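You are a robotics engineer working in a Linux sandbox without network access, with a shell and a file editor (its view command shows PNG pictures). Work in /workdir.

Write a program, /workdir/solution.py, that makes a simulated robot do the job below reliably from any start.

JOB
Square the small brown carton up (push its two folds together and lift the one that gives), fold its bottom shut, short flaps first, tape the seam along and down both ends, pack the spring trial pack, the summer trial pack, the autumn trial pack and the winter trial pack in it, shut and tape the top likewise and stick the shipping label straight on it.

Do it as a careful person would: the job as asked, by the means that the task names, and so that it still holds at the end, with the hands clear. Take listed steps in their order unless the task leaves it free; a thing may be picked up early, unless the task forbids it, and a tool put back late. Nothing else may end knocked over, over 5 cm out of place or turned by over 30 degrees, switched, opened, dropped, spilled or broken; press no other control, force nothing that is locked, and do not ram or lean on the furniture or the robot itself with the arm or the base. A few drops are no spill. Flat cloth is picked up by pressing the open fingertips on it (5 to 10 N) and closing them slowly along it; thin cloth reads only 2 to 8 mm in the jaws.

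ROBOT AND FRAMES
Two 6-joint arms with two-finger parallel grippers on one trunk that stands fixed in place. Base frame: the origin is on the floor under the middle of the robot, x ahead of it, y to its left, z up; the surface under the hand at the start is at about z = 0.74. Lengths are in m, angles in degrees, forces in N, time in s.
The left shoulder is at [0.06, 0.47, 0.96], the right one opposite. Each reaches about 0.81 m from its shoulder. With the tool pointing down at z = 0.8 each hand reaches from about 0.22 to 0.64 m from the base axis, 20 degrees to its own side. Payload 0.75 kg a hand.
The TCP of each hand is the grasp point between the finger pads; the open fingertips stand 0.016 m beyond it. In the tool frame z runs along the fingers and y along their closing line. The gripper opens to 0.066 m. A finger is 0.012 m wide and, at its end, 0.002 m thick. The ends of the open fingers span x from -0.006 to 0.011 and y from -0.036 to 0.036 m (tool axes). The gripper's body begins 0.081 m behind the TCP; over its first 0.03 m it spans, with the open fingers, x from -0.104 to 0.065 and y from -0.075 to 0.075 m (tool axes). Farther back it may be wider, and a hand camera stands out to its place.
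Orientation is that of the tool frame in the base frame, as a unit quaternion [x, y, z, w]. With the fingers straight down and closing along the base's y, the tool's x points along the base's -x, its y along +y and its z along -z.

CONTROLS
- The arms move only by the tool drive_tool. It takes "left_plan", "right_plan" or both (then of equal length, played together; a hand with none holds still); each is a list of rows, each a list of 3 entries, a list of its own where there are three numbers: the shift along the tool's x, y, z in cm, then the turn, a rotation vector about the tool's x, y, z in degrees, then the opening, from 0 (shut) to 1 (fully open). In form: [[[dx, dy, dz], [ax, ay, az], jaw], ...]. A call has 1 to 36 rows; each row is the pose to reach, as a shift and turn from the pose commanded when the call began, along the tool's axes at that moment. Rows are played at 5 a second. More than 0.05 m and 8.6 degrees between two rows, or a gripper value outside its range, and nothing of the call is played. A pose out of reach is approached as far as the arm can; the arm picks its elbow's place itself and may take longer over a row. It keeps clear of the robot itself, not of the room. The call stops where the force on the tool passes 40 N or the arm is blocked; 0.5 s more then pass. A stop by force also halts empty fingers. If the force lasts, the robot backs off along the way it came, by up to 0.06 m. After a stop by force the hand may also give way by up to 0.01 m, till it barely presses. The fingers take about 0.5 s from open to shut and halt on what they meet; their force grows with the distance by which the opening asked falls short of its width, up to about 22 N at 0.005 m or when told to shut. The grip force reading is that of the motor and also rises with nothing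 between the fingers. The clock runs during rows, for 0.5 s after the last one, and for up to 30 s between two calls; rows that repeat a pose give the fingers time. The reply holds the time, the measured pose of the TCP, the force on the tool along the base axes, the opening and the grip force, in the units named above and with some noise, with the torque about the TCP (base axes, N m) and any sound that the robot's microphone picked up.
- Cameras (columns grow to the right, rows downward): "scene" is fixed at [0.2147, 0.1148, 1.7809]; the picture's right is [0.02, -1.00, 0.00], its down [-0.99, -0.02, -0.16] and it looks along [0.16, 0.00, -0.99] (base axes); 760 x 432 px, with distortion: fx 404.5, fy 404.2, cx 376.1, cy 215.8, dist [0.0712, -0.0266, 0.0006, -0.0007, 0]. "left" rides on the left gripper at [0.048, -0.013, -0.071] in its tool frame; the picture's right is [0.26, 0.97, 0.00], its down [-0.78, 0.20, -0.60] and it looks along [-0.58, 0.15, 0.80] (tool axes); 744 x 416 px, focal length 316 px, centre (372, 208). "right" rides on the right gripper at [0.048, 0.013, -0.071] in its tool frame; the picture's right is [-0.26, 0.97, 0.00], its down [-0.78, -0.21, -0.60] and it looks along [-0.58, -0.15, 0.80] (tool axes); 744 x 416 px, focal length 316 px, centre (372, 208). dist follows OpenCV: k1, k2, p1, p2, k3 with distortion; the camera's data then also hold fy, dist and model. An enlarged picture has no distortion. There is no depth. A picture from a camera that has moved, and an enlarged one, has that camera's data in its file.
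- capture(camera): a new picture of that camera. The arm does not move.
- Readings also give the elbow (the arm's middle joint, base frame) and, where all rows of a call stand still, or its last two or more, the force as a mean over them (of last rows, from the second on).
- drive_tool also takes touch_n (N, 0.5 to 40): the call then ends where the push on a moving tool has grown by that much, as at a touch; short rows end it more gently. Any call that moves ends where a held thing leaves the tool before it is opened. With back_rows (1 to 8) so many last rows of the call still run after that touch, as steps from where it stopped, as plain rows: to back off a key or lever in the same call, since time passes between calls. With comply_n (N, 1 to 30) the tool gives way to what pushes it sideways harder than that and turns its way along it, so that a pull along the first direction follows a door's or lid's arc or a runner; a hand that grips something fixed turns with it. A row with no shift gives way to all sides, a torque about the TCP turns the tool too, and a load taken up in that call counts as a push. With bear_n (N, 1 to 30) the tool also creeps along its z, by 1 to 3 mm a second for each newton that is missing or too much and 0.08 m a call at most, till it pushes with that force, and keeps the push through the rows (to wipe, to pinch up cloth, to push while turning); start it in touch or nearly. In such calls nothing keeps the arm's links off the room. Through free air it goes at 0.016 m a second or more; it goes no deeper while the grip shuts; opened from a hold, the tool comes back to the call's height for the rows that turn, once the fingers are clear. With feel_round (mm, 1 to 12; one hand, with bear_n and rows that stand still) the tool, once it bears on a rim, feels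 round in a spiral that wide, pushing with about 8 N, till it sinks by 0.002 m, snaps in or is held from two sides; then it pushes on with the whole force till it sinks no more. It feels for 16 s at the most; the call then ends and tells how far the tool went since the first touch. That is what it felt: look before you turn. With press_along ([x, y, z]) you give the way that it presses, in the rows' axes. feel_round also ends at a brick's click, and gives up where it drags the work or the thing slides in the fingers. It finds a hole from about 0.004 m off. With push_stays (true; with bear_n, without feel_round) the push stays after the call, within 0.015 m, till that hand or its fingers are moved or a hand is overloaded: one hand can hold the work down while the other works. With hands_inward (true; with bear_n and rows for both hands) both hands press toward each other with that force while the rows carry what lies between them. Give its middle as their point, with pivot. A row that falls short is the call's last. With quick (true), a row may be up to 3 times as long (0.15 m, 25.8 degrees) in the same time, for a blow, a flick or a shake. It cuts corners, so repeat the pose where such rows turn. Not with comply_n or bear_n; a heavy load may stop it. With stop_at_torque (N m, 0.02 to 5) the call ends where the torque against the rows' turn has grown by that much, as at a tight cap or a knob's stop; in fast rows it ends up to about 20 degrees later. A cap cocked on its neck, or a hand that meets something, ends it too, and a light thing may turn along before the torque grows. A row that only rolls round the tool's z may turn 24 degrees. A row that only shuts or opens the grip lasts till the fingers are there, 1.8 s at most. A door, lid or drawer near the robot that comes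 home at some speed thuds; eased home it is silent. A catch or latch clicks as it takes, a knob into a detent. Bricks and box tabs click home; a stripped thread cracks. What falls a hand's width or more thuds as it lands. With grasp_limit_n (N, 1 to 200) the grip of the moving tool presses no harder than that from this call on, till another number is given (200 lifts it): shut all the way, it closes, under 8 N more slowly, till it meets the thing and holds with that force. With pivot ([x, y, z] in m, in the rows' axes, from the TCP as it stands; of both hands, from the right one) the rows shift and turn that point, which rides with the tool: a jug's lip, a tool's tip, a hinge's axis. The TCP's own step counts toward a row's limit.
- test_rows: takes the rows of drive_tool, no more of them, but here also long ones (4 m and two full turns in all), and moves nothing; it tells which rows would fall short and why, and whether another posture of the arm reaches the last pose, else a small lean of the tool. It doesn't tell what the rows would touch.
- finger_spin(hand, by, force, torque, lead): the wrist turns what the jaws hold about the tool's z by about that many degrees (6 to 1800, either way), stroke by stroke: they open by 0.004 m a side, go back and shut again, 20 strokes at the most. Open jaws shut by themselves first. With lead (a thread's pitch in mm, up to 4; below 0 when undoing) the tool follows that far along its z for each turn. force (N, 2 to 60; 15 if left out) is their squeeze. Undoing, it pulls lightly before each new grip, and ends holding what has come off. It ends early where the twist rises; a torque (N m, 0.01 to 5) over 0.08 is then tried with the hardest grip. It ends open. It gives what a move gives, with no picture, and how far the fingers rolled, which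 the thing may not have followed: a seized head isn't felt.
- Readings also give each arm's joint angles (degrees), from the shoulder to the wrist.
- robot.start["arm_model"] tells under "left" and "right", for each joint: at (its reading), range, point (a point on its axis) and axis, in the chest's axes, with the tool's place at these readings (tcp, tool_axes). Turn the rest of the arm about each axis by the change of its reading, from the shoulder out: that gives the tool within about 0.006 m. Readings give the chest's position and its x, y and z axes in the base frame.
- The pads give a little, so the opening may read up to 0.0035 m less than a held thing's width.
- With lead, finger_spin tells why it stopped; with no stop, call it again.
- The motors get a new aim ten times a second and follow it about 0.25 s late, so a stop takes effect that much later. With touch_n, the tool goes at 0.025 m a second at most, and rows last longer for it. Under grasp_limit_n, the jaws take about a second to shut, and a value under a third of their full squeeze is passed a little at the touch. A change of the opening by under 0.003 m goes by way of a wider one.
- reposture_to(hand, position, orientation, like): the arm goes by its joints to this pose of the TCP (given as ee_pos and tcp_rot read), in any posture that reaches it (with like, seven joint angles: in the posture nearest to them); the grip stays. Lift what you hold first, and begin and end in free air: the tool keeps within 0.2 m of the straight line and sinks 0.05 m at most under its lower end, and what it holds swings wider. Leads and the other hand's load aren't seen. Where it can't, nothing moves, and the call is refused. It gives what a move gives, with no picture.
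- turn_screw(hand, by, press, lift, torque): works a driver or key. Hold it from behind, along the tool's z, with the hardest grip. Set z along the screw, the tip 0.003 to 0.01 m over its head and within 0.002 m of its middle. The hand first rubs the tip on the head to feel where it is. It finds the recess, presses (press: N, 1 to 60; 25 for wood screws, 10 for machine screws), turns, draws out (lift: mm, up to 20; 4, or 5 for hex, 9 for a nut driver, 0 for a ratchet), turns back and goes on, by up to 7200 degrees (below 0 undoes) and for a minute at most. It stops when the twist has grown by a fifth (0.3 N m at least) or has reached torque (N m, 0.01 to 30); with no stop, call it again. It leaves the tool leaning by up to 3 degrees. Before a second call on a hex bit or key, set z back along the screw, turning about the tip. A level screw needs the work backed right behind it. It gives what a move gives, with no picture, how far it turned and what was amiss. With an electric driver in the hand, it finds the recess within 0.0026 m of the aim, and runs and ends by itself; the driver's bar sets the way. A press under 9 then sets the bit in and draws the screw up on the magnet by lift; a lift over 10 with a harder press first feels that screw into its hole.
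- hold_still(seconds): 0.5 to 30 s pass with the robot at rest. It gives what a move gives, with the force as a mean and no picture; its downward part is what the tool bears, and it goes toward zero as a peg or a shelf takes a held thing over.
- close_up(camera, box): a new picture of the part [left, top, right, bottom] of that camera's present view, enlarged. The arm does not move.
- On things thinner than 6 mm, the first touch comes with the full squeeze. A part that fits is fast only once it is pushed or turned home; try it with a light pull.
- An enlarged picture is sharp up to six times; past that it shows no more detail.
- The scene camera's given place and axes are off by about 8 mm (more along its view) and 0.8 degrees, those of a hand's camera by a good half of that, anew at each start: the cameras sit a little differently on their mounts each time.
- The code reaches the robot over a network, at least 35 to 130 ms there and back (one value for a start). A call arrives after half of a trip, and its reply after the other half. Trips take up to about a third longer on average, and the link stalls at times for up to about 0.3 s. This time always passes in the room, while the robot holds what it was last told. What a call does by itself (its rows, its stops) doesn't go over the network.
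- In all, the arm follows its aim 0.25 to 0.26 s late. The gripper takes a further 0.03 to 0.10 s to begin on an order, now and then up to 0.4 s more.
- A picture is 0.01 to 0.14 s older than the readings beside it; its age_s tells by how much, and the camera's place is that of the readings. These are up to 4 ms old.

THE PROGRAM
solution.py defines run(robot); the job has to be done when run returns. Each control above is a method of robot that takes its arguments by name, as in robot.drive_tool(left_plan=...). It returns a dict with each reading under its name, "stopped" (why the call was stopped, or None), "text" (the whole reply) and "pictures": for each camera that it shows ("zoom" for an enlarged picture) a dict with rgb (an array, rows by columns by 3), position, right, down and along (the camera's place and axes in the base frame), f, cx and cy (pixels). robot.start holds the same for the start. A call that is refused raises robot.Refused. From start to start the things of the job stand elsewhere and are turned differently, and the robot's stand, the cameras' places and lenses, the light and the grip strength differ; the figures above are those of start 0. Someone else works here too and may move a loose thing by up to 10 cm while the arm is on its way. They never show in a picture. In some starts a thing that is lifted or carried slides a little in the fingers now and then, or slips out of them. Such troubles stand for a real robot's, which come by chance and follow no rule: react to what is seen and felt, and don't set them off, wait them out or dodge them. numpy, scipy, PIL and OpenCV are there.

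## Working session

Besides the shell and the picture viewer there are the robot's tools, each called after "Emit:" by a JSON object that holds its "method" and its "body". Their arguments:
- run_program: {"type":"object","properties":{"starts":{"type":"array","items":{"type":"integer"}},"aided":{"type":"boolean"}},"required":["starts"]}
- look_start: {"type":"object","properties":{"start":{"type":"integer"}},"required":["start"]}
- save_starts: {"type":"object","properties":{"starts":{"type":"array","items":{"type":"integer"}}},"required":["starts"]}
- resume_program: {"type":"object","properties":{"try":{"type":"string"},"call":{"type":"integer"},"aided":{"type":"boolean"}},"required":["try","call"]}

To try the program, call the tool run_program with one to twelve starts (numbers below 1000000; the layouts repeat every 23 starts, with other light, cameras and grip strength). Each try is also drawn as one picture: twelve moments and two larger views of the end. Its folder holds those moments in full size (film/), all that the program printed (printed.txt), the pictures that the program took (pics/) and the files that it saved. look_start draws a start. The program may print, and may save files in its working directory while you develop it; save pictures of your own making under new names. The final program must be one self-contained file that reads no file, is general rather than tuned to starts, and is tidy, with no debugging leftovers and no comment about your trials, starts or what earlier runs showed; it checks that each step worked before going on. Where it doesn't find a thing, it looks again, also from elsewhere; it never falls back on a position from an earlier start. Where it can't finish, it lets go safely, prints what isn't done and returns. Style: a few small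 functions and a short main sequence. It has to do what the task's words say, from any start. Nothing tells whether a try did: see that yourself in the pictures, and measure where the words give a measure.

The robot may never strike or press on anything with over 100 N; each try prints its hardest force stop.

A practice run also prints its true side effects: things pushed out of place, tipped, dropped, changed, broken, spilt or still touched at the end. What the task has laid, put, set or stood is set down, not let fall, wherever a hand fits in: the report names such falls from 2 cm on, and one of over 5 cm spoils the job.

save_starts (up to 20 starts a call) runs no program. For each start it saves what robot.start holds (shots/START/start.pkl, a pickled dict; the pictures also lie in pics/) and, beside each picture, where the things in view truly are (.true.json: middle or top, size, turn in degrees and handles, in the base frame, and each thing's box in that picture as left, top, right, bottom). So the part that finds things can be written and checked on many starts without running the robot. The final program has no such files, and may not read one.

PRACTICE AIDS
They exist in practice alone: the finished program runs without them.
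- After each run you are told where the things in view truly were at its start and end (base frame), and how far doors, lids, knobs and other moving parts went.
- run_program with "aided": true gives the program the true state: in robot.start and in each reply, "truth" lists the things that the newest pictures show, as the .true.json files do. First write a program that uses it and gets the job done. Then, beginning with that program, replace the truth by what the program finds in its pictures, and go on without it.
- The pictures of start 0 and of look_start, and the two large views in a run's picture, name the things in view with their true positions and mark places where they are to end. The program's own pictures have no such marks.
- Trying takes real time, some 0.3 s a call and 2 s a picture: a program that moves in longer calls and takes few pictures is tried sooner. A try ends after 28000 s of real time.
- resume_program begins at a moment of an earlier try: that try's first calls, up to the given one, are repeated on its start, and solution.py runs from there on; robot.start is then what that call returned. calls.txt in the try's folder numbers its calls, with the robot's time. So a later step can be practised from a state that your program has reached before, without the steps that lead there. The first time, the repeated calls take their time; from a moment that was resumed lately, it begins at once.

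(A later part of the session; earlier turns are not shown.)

```bash
cd /workdir; cat src/core.py src/things.py src/rig.py src/main.py
```

```text
import re

import cv2
import numpy as np
from scipy.optimize import least_squares
from scipy.spatial.transform import Rotation

SIDES = ("left", "right")
TABLE = 0.74
TIP = 0.016                      # fingertips beyond the TCP
JAW = 0.066                      # widest opening
LIMITS = np.array([[-175, 175], [-104, 70], [2, 178], [-175, 175], [-105, 126], [-175, 175]], float)
UPPER, CRANK, FORE, HAND = 0.3059, 11.23, 0.3, 0.2
X, Y, Z = np.eye(3)
STIFF = np.radians([68, 320, 300, 120, 200, 1000])       # of the joints, in N m per degree
EASY = np.array([0, 0, 90, 0, 60, 0.0])


class Failed(Exception):
    """A step of the job cannot be done."""


class Stopped(Failed):
    """A move has ended early."""


class Slipped(Failed):
    """What a hand carried has left it."""


# ---------------------------------------------------------------- geometry

def unit(v):
    v = np.asarray(v, float)
    return v / np.linalg.norm(v)


def wrap(a, period=360.0):
    return (a + period / 2) % period - period / 2


def sind(a):
    return np.sin(np.radians(a))


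def cosd(a):
    return np.cos(np.radians(a))


def heading(v):
    return float(np.degrees(np.arctan2(v[1], v[0])))


def shift(*p):
    T = np.eye(4)
    T[:3, 3] = p[0] if len(p) == 1 else p
    return T


def turn(axis, angle, about=(0, 0, 0)):
    T = np.eye(4)
    T[:3, :3] = cv2.Rodrigues(unit(axis) * np.radians(angle))[0]
    T[:3, 3] = np.asarray(about, float) - T[:3, :3] @ about
    return T


def rotvec(T):
    return Rotation.from_matrix(T[:3, :3]).as_rotvec(degrees=True)


def twist(v):
    """Pose from a shift (m) and a rotation vector (degrees)."""
    T = shift(v[:3])
    T[:3, :3] = cv2.Rodrigues(np.radians(np.asarray(v[3:6], float)))[0]
    return T


def inv(T):
    return np.linalg.inv(T)


def apply(T, points):
    return np.asarray(points, float) @ T[:3, :3].T + T[:3, 3]


def tool(p, z, x=None, y=None):
    """Pose at p with its z axis along z and its x (or y) axis as near as may be to the one given."""
    z = unit(z)
    y = unit(np.cross(z, x)) if y is None else unit(np.cross(z, np.cross(y, z)))
    T = shift(p)
    T[:3, :3] = np.column_stack([np.cross(y, z), y, z])
    return T


def finger(p, toward, lean, roll=0.0):
    """Fingertips at p, pointing down and leaning toward a heading; at no roll the hand's camera is underneath."""
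    return shift(p) @ turn(Z, toward) @ turn(Y, 180 - lean) @ turn(Z, roll) @ shift(0, 0, -TIP)


def place(x, y, yaw=0.0, z=TABLE):
    return shift(x, y, z) @ turn(Z, yaw)


def numbers(T):
    return [T[0, 3], T[1, 3], heading(T[:3, 0])]


def lifted(T, height):
    return shift(0, 0, height) @ T


def close(A, B, distance, angle):
    return np.linalg.norm(A[:2, 3] - B[:2, 3]) < distance and abs(wrap(heading(A[:3, 0]) - heading(B[:3, 0]))) < angle


# -------------------------------------------------------------- kinematics

def mirror(side):
    return 1.0 if side == "right" else -1.0


def shoulder(side):
    return np.array([0.06, -0.47 * mirror(side), 0.96])


def links(side, q):
    """Frames of the elbow, the wrist and the TCP for joint angles q."""
    s = mirror(side)
    elbow = shift(shoulder(side)) @ turn(Z, s * q[0]) @ turn(Y, q[1]) @ shift(UPPER * sind(CRANK), 0, UPPER * cosd(CRANK))
    wrist = elbow @ turn(Y, q[2] - 90) @ shift(FORE, 0, 0) @ turn(X, s * q[3]) @ turn(Y, q[4])
    return elbow, wrist, wrist @ turn(X, s * q[5]) @ shift(HAND, 0, 0) @ turn(Y, 90)


def joints(side, T, near):
    """Joint angles for the pose T that continue from the angles near; None if it is too far away."""
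    s = mirror(side)
    w = T[:3, 3] - HAND * T[:3, 2] - shoulder(side)
    d = np.linalg.norm(w)
    if not 0.05 < d < UPPER + FORE - 0.002:
        return None
    yaw = heading(w)
    lean = heading([w[2], np.hypot(w[0], w[1])]) - np.degrees(np.arccos((UPPER**2 + d * d - FORE**2) / (2 * UPPER * d)))
    pitch = lean + 90 - np.degrees(np.arccos((UPPER**2 + FORE**2 - d * d) / (2 * UPPER * FORE)))
    M = turn(Y, -pitch) @ turn(Z, -yaw) @ T @ turn(Y, -90)
    a, b, c = heading([-M[2, 0], M[1, 0]]), np.degrees(np.arccos(np.clip(M[0, 0], -1, 1))), heading([M[0, 2], M[0, 1]])
    options = [np.array([s * yaw, lean - CRANK, pitch + 90 - lean + CRANK,
                         near[3] + wrap(s * a + k - near[3]), -b if k else b, near[5] + wrap(s * c + k - near[5])])
               for k in (0, 180)]
    return min(options, key=lambda q: np.abs(q - near).sum())


def posture(side, T, flipped=False):
    """Joint angles for the pose T with the wrist bent the usual way, or the other way."""
    q = joints(side, T, np.zeros(6))
    if q is not None and (q[4] < 0) != flipped:
        q[3:] = wrap(q[3] + 180), -q[4], wrap(q[5] + 180)
    return q


def margin(q):
    """Degrees to the nearest joint limit."""
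    return -99.0 if q is None else float(min((q - LIMITS[:, 0]).min(), (LIMITS[:, 1] - q).min()))


def yielding(side, q, force, point=(0, 0, 0)):
    """By how many degrees the soft joints have to be aimed off for a point of the tool to exert this force."""
    J = np.array([apply(links(side, q + d)[2], point) - apply(links(side, q)[2], point) for d in 0.01 * np.eye(6)]) / 0.01
    return np.degrees(J) @ force / STIFF


def give(side, q, force):
    """How far the aim has to lie beyond the TCP for the soft arm to exert this force."""
    return 100 * (links(side, q + yielding(side, q, force) / 100)[2] - links(side, q)[2])[:3, 3]


def biased(side, T, bias, near):
    """Where the tool is if the joints are turned by the bias from the angles that give the pose T."""
    q = joints(side, T, near)
    q = near if q is None else q
    return links(side, q + bias)[2] @ inv(links(side, q)[2]) @ T


def between(A, B, step, angle, count=None):
    """Poses from A (left out) to B: a straight line, the fingers swinging the shortest way while they roll."""
    axis = np.cross(A[:3, 2], B[:3, 2])
    swing = heading([A[:3, 2] @ B[:3, 2], np.linalg.norm(axis)])
    axis = axis if swing > 1e-6 else X
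    roll = heading((turn(axis, swing) @ A)[:3, :3].T @ B[:3, 0])
    n = count or int(max(1, np.ceil(np.linalg.norm(B[:3, 3] - A[:3, 3]) / step), np.ceil(np.hypot(swing, roll) / angle)))
    poses = []
    for t in np.arange(1, n + 1) / n:
        T = turn(axis, swing * t) @ A @ turn(Z, roll * t)
        T[:3, 3] = A[:3, 3] + t * (B[:3, 3] - A[:3, 3])
        poses.append(T)
    return poses


def follow(side, poses, q):
    """The least margin to the joint limits along the poses, and the joint angles at their end."""
    worst = 99.0
    for T in poses:
        p = joints(side, T, q)
        worst = min(worst, margin(p))
        q = q if p is None else p
    return worst, q


# ------------------------------------------------------------------ things

LENGTH, WIDTH, HEIGHT, FLAP, BOARD = 0.22, 0.15, 0.101, 0.075, 0.0035
HINGE = (0.1118, 0.0768)               # from the carton's middle to the hinges of its short and its long flaps
UPRIGHT, UPSIDE_DOWN = HEIGHT + 0.004, HEIGHT + FLAP + 0.001       # heights of the upper hinges, where the carton's frame is
OPEN, FOLDED, SHUT = "open", "folded", "shut"
PACKS = ("spring", "summer", "autumn", "winter")
PACK = np.array([0.052, 0.09, 0.04])
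LABEL = (0.114, 0.076)
FEEDER = np.array([0.12, 0.118, 0.075])
BODY = np.array([[x, y * side, z] for side in (-1, 0, 1) for x, y, z in (                # corners of the gripper's body
    (0.015, 0.075, -0.068), (-0.015, 0.075, -0.068), (0.068, 0.03, -0.065), (0.045, 0.03, -0.05), (-0.104, 0.02, -0.09), (-0.06, 0.02, -0.09))])
PRONGS = np.array([[x, side * (0.0404 - 0.44 * z), z] for side in (-1, 1) for x in (-0.012, 0.014)       # outsides of the open fingers
                   for z in (0.0145, -0.005, -0.02, -0.035, -0.05)])
HANDLE, ROLLER = np.array([-0.078, -0.024, 0]), np.array([0.106, -0.06, 0])     # from the middle of the gun's roll
GUN_WEIGHT = 5.0


# ------------------------------------------------------------------ motion

def lowest(T):
    """Height of the lowest point of a hand."""
    return apply(T, np.vstack([BODY, TIP * Z]))[:, 2].min()


class Rig:
    """The robot, moved by true poses in the base frame."""

    def __init__(self, robot):
        self.robot, self.last, self.load = robot, robot.start, None
        self.bias = {s: np.zeros(6) for s in SIDES}       # true joint angles less their readings
        self.rest = {s: finger([0.27, -0.43 * mirror(s), 1.02], 0, 10) for s in SIDES}
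        self.sent = {s: self.reading(s) for s in SIDES}
        self.jaw = {s: float(np.clip(round(self.width(s) / JAW, 1), 0, 1)) for s in SIDES}

    @property
    def aim(self):
        return {s: self.true(s, T) for s, T in self.sent.items()}

    def true(self, side, T):
        return biased(side, T, self.bias[side], self.angles(side))

    def reading(self, side):
        T = shift(self.last[side + "_ee_pos"])
        T[:3, :3] = Rotation.from_quat(self.last[side + "_tcp_rot"]).as_matrix()
        return T

    def pose(self, side):
        return self.true(side, self.reading(side))

    def angles(self, side):
        return np.delete(np.array(self.last[side + "_joint angles"], float), 2)

    def width(self, side):
        return self.last[side + "_gripper_width"]

    def force(self, side):
        return np.array(self.last[side + "_ft_force"])

    def legs(self, side, ways, step, angle):
        """Start, end, number of rows and opening for each of the ways: a pose, an opening, both, or None to wait."""
        A, jaw, q, legs = self.sent[side], self.jaw[side], self.angles(side), []
        for way in ways:
            B, jaw = way if isinstance(way, tuple) else (None, jaw if way is None else way) if np.ndim(way) == 0 else (way, jaw)
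            if B is not None:
                worst, q = follow(side, between(A, B, 0.03, 7), q); self.warn(side, worst, B, q)
            B = A if B is None else biased(side, B, -self.bias[side], q)
            legs.append((A, B, len(between(A, B, step, angle)), jaw))
            A = B
        return legs

    def warn(self, *a):
        pass

    def move(self, left=None, right=None, step=0.03, angle=7.0, **options):
        """Take one or both hands through their ways, in step with each other. Returns False if stopped early."""
        plans = {s: w if isinstance(w, list) else [w] for s, w in zip(SIDES, (left, right)) if w is not None}
        count = max(len(w) for w in plans.values())
        legs = {s: self.legs(s, w + [None] * (count - len(w)), step, angle) for s, w in plans.items()}
        rows = {s: [] for s in plans}
        for k in range(count):
            n = max(legs[s][k][2] for s in plans)
            for s in plans:
                A, B, _, jaw = legs[s][k]
                rows[s] += [(T, jaw) for T in between(A, B, step, angle, n)]
        total = len(next(iter(rows.values())))
        size = int(np.ceil(total / np.ceil(total / 36)))
        return all(self.play({s: r[k:k + size] for s, r in rows.items()}, options) for k in range(0, total, size))

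    def go(self, side, *ways, **options):
        return self.move(**{side: list(ways)}, **options)

    def glide(self, jaw=None, rate=8.0, **goals):
        """Go through free air to a goal (pose, joint angles) for one or both hands, turning all joints evenly."""
        starts = {s: joints(s, self.aim[s], self.angles(s)) for s in goals}
        starts = {s: self.angles(s) if q is None else q for s, q in starts.items()}
        if any(margin(q) < 0 for _, q in goals.values()):
            raise Failed("a pose is out of reach")
        count = max(np.abs(q - starts[s]).max() / rate for s, (_, q) in goals.items())
        for _ in range(2):
            count, paths = int(count + 1), {}
            for s, (T, q) in goals.items():
                path = [links(s, p)[2] for p in np.linspace(starts[s], q, count + 1)]
                paths[s] = [lifted(P, max(0, min(lowest(path[0]), lowest(T)) - lowest(P))) for P in path[:-1]] + [T]
            count *= max([1] + [len(between(A, B, 0.0042, 0.79)) / 10 for path in paths.values() for A, B in zip(path, path[1:])])
        self.move(**{s: [(T, self.jaw[s] if jaw is None else jaw) for T in path[1:]] for s, path in paths.items()}, step=0.045, angle=8.3)

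    def fly(self, left=None, right=None, jaw=None, flipped=False):
        self.glide(jaw, **{s: (T, posture(s, T, flipped)) for s, T in zip(SIDES, (left, right)) if T is not None})

    def play(self, rows, options):
        plans = {}
        for s, r in rows.items():
            steps = [(inv(self.sent[s]) @ T, jaw) for T, jaw in r]
            plans[s + "_plan"] = [[(100 * D[:3, 3]).tolist(), rotvec(D).tolist(), float(jaw)] for D, jaw in steps]
        self.last = self.robot.drive_tool(**plans, **options)
        text, why = self.last["text"], self.last["stopped"]
        stopped, before = "out of reach" in text or why, self.aim
        for s, r in rows.items():
            self.sent[s], self.jaw[s] = self.reached(s, r) if stopped else r[-1]
        if stopped and "row's line" not in text:
            self.sent.update({s: self.reading(s) for s in (SIDES if why else rows)})
        short = np.array(re.findall(r"row (\d+): [^;]*; short by ([\d.]+) m and ([\d.]+) degrees", text), float).reshape(-1, 3)
        if why and "held thing left" in why:
            if self.load and "(%s hand" % self.load[0] in why:
                load, self.load = self.load[1], None
                raise Slipped(load + " has slipped out of the fingers")
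            return self.resume(rows, int(re.search(r"row (\d+)", why).group(1)) - 1, before, options)
        if len(short) and not why and (short[:, 1:] < [0.012, 7]).all() and short[0, 0] > (len(r) > 1):
            return short[0, 0] == len(r) or self.resume(rows, int(short[0, 0]), {}, options)
        if stopped and not options.get("touch_n"):
            raise Stopped(why or "a pose is out of reach")
        return not stopped

    def resume(self, rows, done, others, options):
        rest = {s: [(self.true(s, T), jaw) for T, jaw in r[done:] or r[-1:]] for s, r in rows.items()}
        return self.move(**{**others, **rest}, **options)

    def reached(self, side, rows):
        """The point of the rows' path nearest to where the tool stopped."""
        now, A, near = self.reading(side), self.sent[side], []
        for B, jaw in rows:
            near += [(T, jaw) for T in [A] + between(A, B, 0.001, 0.5)]
            A = B
        return min(near, key=lambda r: np.linalg.norm(r[0][:3, 3] - now[:3, 3]) + 0.002 * np.linalg.norm(rotvec(inv(r[0]) @ now)))

    def look(self, camera, box=None):
        if box is None:
            return self.robot.capture(camera=camera)["pictures"][camera]
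        return self.robot.close_up(camera=camera, box=box)["pictures"]["zoom"]

    def repose(self, side, T, q):
        """Go to a pose by the joints, ending in the posture nearest to the joint angles q."""
        T = biased(side, T, -self.bias[side], q)
        self.last = self.robot.reposture_to(hand=side, position=T[:3, 3].tolist(), like=np.insert(q, 2, 0).tolist(),
                                            orientation=Rotation.from_matrix(T[:3, :3]).as_quat().tolist())
        self.sent[side] = T


def run(robot):
    rig = Rig(robot)
    eye = Eye(rig)
    for done, (_, step, *arguments) in enumerate(STEPS):
        try:
            persist(rig, eye, step, *arguments)
        except (Failed, robot.Refused):
            print("Not done: " + ", ".join(dict.fromkeys(what for what, *_ in STEPS[done:])) + ".")
            return
    print("The carton is packed, taped and labelled.")
```

```bash
cd /workdir; sed -n 1,270p src/eye.py
```

```text
# ------------------------------------------------------------------ seeing

COLOURS = {"table": (0, 0), "grey": (0.14, -0.14), "carton": (0.34, -0.49), "tape": (0.52, -0.86), "red": (1.04, -0.22),
           "spring": (-0.32, -0.81), "summer": (0.35, -1.5), "autumn": (0.75, -1.0), "winter": (-0.38, 0.33)}   # log of red and blue over green, less the table's
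BROWN, TAPE = {"carton": 1, "tape": 0.2}, {"tape": 1, "autumn": 1, "carton": -0.5}
FINGERS = np.array([[x, way * y, z] for xs, y, z in (((0.008, -0.001), 0.001, 0.0145), ((0.0147, -0.0123), 0.0142, -0.0155))
                    for way in (1, -1) for x in xs])                  # corners of the shut fingers' ends
SQUARE = np.array([[-1, -1], [1, -1], [1, 1], [-1, 1]]) / 2


def grid(xs, ys, z):
    return np.stack(np.broadcast_arrays(np.array(xs)[:, None], np.array(ys), z), -1)


def bulk(side, q):
    """Balls (x, y, z, radius) that hold an arm and its gripper, without the fingers."""
    elbow, wrist, T = links(side, q)
    path = [shoulder(side), elbow[:3, 3], wrist[:3, 3], apply(T, -0.12 * Z)]
    middles = np.vstack([np.linspace(a, b, 7) for a, b in zip(path, path[1:])])
    return np.vstack([np.c_[middles, np.linspace(0.06, 0.04, 21)], np.c_[apply(T, BODY), np.full(len(BODY), 0.025)]])


def clearance(origin, points, balls):
    """How far the lines of sight from the origin to the points stay clear of the balls."""
    rays = (points - origin) / np.linalg.norm(points - origin, axis=1, keepdims=True)
    return (np.linalg.norm(np.cross(rays[:, None], balls[:, :3] - origin), axis=2) - balls[:, 3]).min(axis=1)


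class View:
    """A picture and its camera."""

    def __init__(self, picture, error=np.eye(4), tint=None):
        self.rgb = picture["rgb"]
        self.camera = error @ tool(picture["position"], picture["along"], y=picture["down"])
        self.focal, self.centre = np.array([picture["f"], picture.get("fy", picture["f"])]), np.array([picture["cx"], picture["cy"]])
        self.lens = picture.get("dist", np.zeros(5))
        self.size = np.array(self.rgb.shape[1::-1])
        smooth = cv2.GaussianBlur(self.rgb.astype(np.float32), (0, 0), 0.8)
        self.light = smooth.mean(axis=2)
        self.chroma = np.log((smooth[..., ::2] + 2) / (smooth[..., 1:2] + 2))
        self.hidden = np.zeros(self.light.shape, np.uint8)
        self.tint = tint or self.table_colour()

    def project(self, points):
        p = (np.asarray(points) - self.camera[:3, 3]) @ self.camera[:3, :3]
        p = p[..., :2] / np.maximum(p[..., 2:], 0.01)
        r = np.minimum((p * p).sum(axis=-1, keepdims=True), 1.5)
        return self.centre + self.focal * p * (1 + r * (self.lens[0] + r * (self.lens[1] + r * self.lens[4])))

    def holds(self, points):
        return (np.abs(self.project(points) / self.size - 0.5) < 0.49).all()

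    def scale(self, point):
        """Pixels per metre at a point."""
        return float(self.focal[0] / np.linalg.norm(point - self.camera[:3, 3]))

    def sample(self, image, points):
        return cv2.remap(image, self.project(points).astype(np.float32), None, cv2.INTER_LINEAR)

    def table_colour(self):
        """Chroma and brightness of the table, which tell the camera's colour cast and exposure."""
        points = grid(np.arange(0.33, 0.62, 0.005), np.arange(-0.55, 0.45, 0.005), TABLE)
        chroma, light = self.sample(self.chroma, points), self.sample(self.light, points)
        blue = (np.linalg.norm(chroma - [-0.15, 0.11], axis=2) < 0.13) & (light > 0.5 * np.percentile(light[light > 0], 75))
        return np.median(chroma[blue], axis=0), np.median(light[blue])

    def hide(self, balls):
        for *middle, radius in balls:
            cv2.circle(self.hidden, tuple(self.project(middle).astype(int).tolist()), int(1.1 * radius * self.scale(middle)), 1, -1)

    def votes(self, **worth):
        """For each pixel, how much it speaks for a thing; worth gives that by colour. The arms speak neither way."""
        worth = {"table": -1.0, "grey": -0.7, **worth}
        plane = grid(np.arange(-2, 2, 0.02), np.arange(-2, 2, 0.02), 0)[..., :2] - COLOURS["grey"]
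        odds = {name: sum(np.exp(-np.linalg.norm(plane - depth * (np.array(colour) - COLOURS["grey"]), axis=2) / 0.025) for depth in (0.9, 1.25))
                for name, colour in COLOURS.items()}
        total, where = sum(odds.values()), ((self.chroma - self.tint[0] + 2) / 0.02)[..., ::-1].astype(np.float32)
        vote, grey = (cv2.remap((share / total).astype(np.float32), where, None, cv2.INTER_LINEAR)
                      for share in (sum(worth.get(name, -0.3) * odds[name] for name in odds if name != "grey"), odds["grey"]))
        white = np.clip(4 * (self.light / self.tint[1] - 1.05), 0, 1)
        return vote + grey * (white * worth.get("white", worth["grey"]) + (1 - white) * worth["grey"] * (1 - self.hidden))

    def silhouette(self, parts, shrink=1):
        """Where a shape is seen that is made of convex parts, each given by its corners."""
        mask = np.zeros(-(-self.size[::-1] // shrink), np.uint8)
        for part in np.round(16 * (self.project(parts) - (shrink - 1) / 2) / shrink).astype(np.int32):
            cv2.fillConvexPoly(mask, cv2.convexHull(part), 1, shift=4)
        return mask

    def fit(self, votes, shape, start, spread, rounds=16):
        """The numbers for which the shape covers the most votes, and how many these are."""
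        small = cv2.resize(votes, tuple((-(-self.size // 2)).tolist()), interpolation=cv2.INTER_AREA)
        start, spread = np.array(start, float), np.array(spread, float)

        def score(x):
            return float(small[self.silhouette(shape(*(start + spread * x)), 2).view(bool)].sum()) - 2 * x @ x

        random, mean, cover = np.random.default_rng(0), np.zeros(len(start)), np.eye(len(start))
        for _ in range(rounds):
            best = np.array(sorted(random.multivariate_normal(mean, cover, 12 + 4 * len(start)), key=score)[-3 - len(start):])
            cover = 0.55 * cover + 0.45 * (best - mean).T @ (best - mean) / len(best)
            mean = best.mean(axis=0)
        return start + spread * mean, score(mean)

    def match(self, votes, parts):
        """How well a shape and the votes agree: 1 if they fill it and end at its outline."""
        inside = self.silhouette(parts)
        reach = 2 * int(0.012 * self.scale(np.mean(parts, axis=(0, 1)))) + 1
        around = cv2.dilate(inside, np.ones((reach, reach), np.uint8)) > inside
        own = np.maximum(votes[inside > 0], 0).sum()
        return float(own / (1 + np.abs(votes[inside > 0]).sum() + 2 * np.maximum(votes[around], 0).sum()))

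    def scan(self, votes, size, z, xs, ys, yaws):
        """Place (x, y, yaw) of the level rectangle of this size that holds the most votes and has the fewest around it."""
        xs, ys = (np.arange(low - size[0], high + size[0], 0.004) for low, high in (xs, ys))
        flat, n = self.sample(votes, grid(xs, ys, z)), int(size[0] / 0.004)
        reach = 0.004 * np.arange(-n * 3 // 4 - 4, n * 3 // 4 + 5)
        found = []
        for yaw in yaws:
            out = (np.abs(apply(turn(Z, -yaw), grid(reach, reach, 0))[..., :2]) - np.array(size) / 2).max(axis=2)
            score = (cv2.filter2D(flat, -1, np.float32(out < 0)) - cv2.filter2D(np.maximum(flat, 0), -1, np.float32(np.abs(out - 0.01) < 0.008)))[n:-n, n:-n]
            i, j = np.unravel_index(score.argmax(), score.shape)
            found.append((score[i, j], xs[i + n], ys[j + n], yaw))
        return max(found)[1:]

    def wedge(self, corners, tip, reach):
        """The pixel of a dark wedge's tip, looked for around where its corners (those at the tip first) are expected, and how sure it is."""
        mm, corners = self.scale(corners[0]) / 1000, self.project(corners)
        hull, end = cv2.convexHull(np.float32(corners), returnPoints=False)[:, 0], corners[:4].mean(axis=0)
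        colour = cv2.GaussianBlur(np.float32(self.rgb), (0, 0), 1.2)
        tone = np.log(colour.mean(axis=2) + 1.2 * np.ptp(colour, axis=2) + 8)
        slope = np.array([cv2.Sobel(tone, -1, 1, 0), cv2.Sobel(tone, -1, 0, 1)]) * mm / 4
        slope /= np.linalg.norm(slope, axis=0) + 0.25
        steps = np.arange(-int(1000 * reach * mm), int(1000 * reach * mm) + 1)
        score, total = np.zeros((len(steps),) * 2), 1e-6
        for i, j in zip(hull, np.roll(hull, -1)):
            along, length = unit(corners[j] - corners[i]), np.linalg.norm(corners[j] - corners[i])
            for p in corners[i] + np.arange(0.7 * mm, length * (min(i, j) < 4), 1.4 * mm)[:, None] * along:
                weight = np.exp(-np.linalg.norm(p - end) / mm / 18)
                across = [cv2.getRectSubPix(part, score.shape, tuple(p)) for part in slope]
                score, total = score + weight * (across[0] * along[1] - across[1] * along[0]), total + weight
        v, u = np.unravel_index(cv2.GaussianBlur(score, (0, 0), 1).argmax(), score.shape)
        return self.project(tip) + steps[[u, v]], score[v, u] / total


# ------------------------------------------------------------------ shapes

def block(T, size):
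    """Corners of a block that stands at T."""
    return apply(T, np.array([[*corner, z] for corner in SQUARE for z in (0, 1)]) * size)


def drum(T, radius, low, high):
    return apply(T, [[radius * cosd(a), radius * sind(a), z] for a in range(0, 360, 20) for z in (low, high)])


def lying(x, y, yaw, angle):
    """Frame of the lying carton's lower long wall, given the place of the carton's middle."""
    return place(x, y, yaw) @ shift(-WIDTH / 2 * cosd(angle), 0, 0)


def tube_shape(x, y, yaw, angle):
    corners = block(np.eye(4), [LENGTH + 0.005, HEIGHT + 2 * FLAP, 1])
    corners = corners * [1, 1, 0.005] + corners[:, 2:] * WIDTH * [cosd(angle), 0, sind(abs(angle))]
    return apply(lying(x, y, yaw, angle), [corners])


def box_shape(z, x, y, yaw, skew, *flaps):
    """The standing carton with its upper hinges at z; its near, right, far and left flaps are folded in by their angles."""
    hinges = np.c_[SQUARE * (2 * np.array(HINGE) + BOARD), np.zeros(4)] @ [[1, 0, 0], [sind(skew), cosd(skew), 0], [0, 0, 1]]
    ends, down, flaps = np.roll(hinges, -1, axis=0), (TABLE - z) * Z, np.array(flaps)[:, None]
    along = (ends - hinges) / np.linalg.norm(ends - hinges, axis=1, keepdims=True)
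    up = FLAP * (cosd(flaps) * Z + sind(flaps) * along[:, [1, 0, 2]] * [-1, 1, 0])
    a, b = hinges + 0.004 * along, ends - 0.004 * along
    parts = [np.stack([hinges, ends, ends + down, hinges + down], axis=1), np.stack([a, b, b + up, a + up], axis=1)]
    return apply(place(x, y, yaw, z), np.vstack(parts + [[hinges + down]] * int(z < TABLE + UPRIGHT + 0.01)))


def gun_shape(G):
    """The red parts of the tape gun: the hub of its roll and its handle."""
    return np.array([drum(G, 0.0365, 0.024, 0.026), np.resize(block(G @ shift(-0.125, -0.0247, -0.014), [0.13, 0.019, 0.028]), (36, 3))])


def tape_shape(G):
    """The tape on the gun: its roll, the gun's roller and the stretch between them."""
    stretch = apply(G, [[x, y, z] for x, y in ((0.054, -0.008), (0.106, -0.049)) for z in (-0.024, 0.024)])
    return np.array([drum(G, 0.055, -0.024, 0.024), drum(G @ shift(ROLLER), 0.0115, -0.024, 0.024), np.resize(stretch, (36, 3))])


# ----------------------------------------------------------- finding things

class Eye:
    """Finds the things of the job, mostly in close-ups of the scene camera."""

    def __init__(self, rig):
        self.rig, self.error, self.whole = rig, np.eye(4), View(rig.look("scene"))
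        self.tints, self.edge, self.random = {"scene": self.whole.tint}, None, np.random.default_rng(0)
        self.lying, self.standing = None, None            # the carton as it was last seen
        self.gun_place = None                             # from where the tape gun was taken, until it is back there
        self.packed = {}                                  # for each pack in the carton, its end and its height

    def view(self, points=None, margin=0.04):
        """A new picture of the whole scene, or a close-up of these points."""
        box = None
        if points is not None:
            points, size = np.reshape(points, (-1, 3)), self.whole.size
            p = self.whole.project(points)
            half = size * np.max([*((np.ptp(p, axis=0) / 2 + margin * self.whole.scale(points[0])) / size), 1 / 12])
            if half[0] < 0.45 * size[0]:
                middle = np.clip((p.min(axis=0) + p.max(axis=0)) / 2, half, size - half)
                box = np.r_[middle - half, middle + half].astype(int).tolist()
        view = View(self.rig.look("scene", box), self.error, self.tints["scene"])
        for s in SIDES:
            view.hide(bulk(s, self.rig.angles(s)))
            view.hide([[*apply(self.rig.pose(s), [0, y * self.rig.width(s), z]), 0.02 - z / 3] for y in (-0.5, 0.5) for z in (0, -0.035)])
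        return view

    def hand_view(self, side):
        view = View(self.rig.look(side), self.rig.pose(side) @ inv(self.rig.reading(side)), self.tints.get(side))
        view.hidden[:] = 1
        return view

    def from_above(self, side, x, y):
        """A picture of a place on the table, taken by a hand."""
        away = np.array([x, y, 0]) - shoulder(side) * [1, 1, 0]
        p = shoulder(side) + unit(away) * np.clip(np.linalg.norm(away) - 0.22, 0.2, 0.42) + 0.07 * Z
        self.rig.fly(**{side: finger(p, heading(away), 0)}, jaw=1.0)
        view = self.hand_view(side)
        park(self.rig, side)
        return view

    def search(self, what, find, side, *places):
        """Find a thing with the scene camera or, failing that, with a hand's camera from above these places."""
        found = find(self.view(), self.view)
        for x, y in places:
            if found is None:
                view = self.from_above(side, x, y)
                found = find(view, lambda *_: view)
        if found is None:
            raise Failed(what + " is not seen")
        return found

    # calibration

    def choose_rest(self):
        """Have the right arm wait farther out if it would hide the table from the scene camera."""
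        work = np.vstack([grid(np.arange(0.27, 0.62, 0.04), np.arange(-0.5, 0.46, 0.04), 0.78).reshape(-1, 3),
                          grid(np.arange(0.24, 0.52, 0.02), np.arange(-0.22, 0.14, 0.02), 0.9).reshape(-1, 3)])
        rests = [self.rig.rest["right"]] + [finger([0.06 + 0.22 * cosd(a), -0.47 - 0.22 * sind(a), 1.0], -a, 30) for a in (25, 50, 75, 95)]
        hidden = [np.mean(clearance(self.whole.camera[:3, 3], work, bulk("right", posture("right", T))) < 0) for T in rests]
        self.rig.rest["right"] = rests[np.argmin(hidden + 0.015 * np.arange(len(rests)))]

    def showings(self, side):
        """Varied poses in which the scene camera sees the shut fingertips from the side."""
        m, origin, other, poses = mirror(side), self.whole.camera[:3, 3], SIDES[side == "left"], []
        for x, y, z, toward, lean, roll in self.random.uniform([0.28, -0.02, 0.89, -30, 15, -130], [0.52, 0.46, 0.97, 110, 80, 130], (500, 6)):
            T = finger([x, -m * y, z], m * toward, lean, m * roll)
            q, p = posture(side, T), self.whole.project(T[:3, 3])
            if (margin(q) > 12 and q[2] < 140 and abs(q[3]) < 100 and q[4] > 15 and lowest(T) > 0.88
                    and (np.abs(p / self.whole.size - 0.5) < 0.42).all() and np.linalg.norm(np.cross(unit(T[:3, 3] - origin), T[:3, 2])) > 0.65
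                    and clearance(origin, T[None, :3, 3], np.vstack([bulk(side, q), bulk(other, self.rig.angles(other))])) > 0):
                poses.append((T, q))
        chosen = poses[:1]
        while len(chosen) < min(9, len(poses)):
            chosen.append(max(poses, key=lambda a: min(np.linalg.norm((a[1] - q) * [2, 2, 2, 1, 1, 0.3]) for _, q in chosen)))
        return [T for T, _ in sorted(chosen, key=lambda a: a[1][5])]

    def show(self, side):
```

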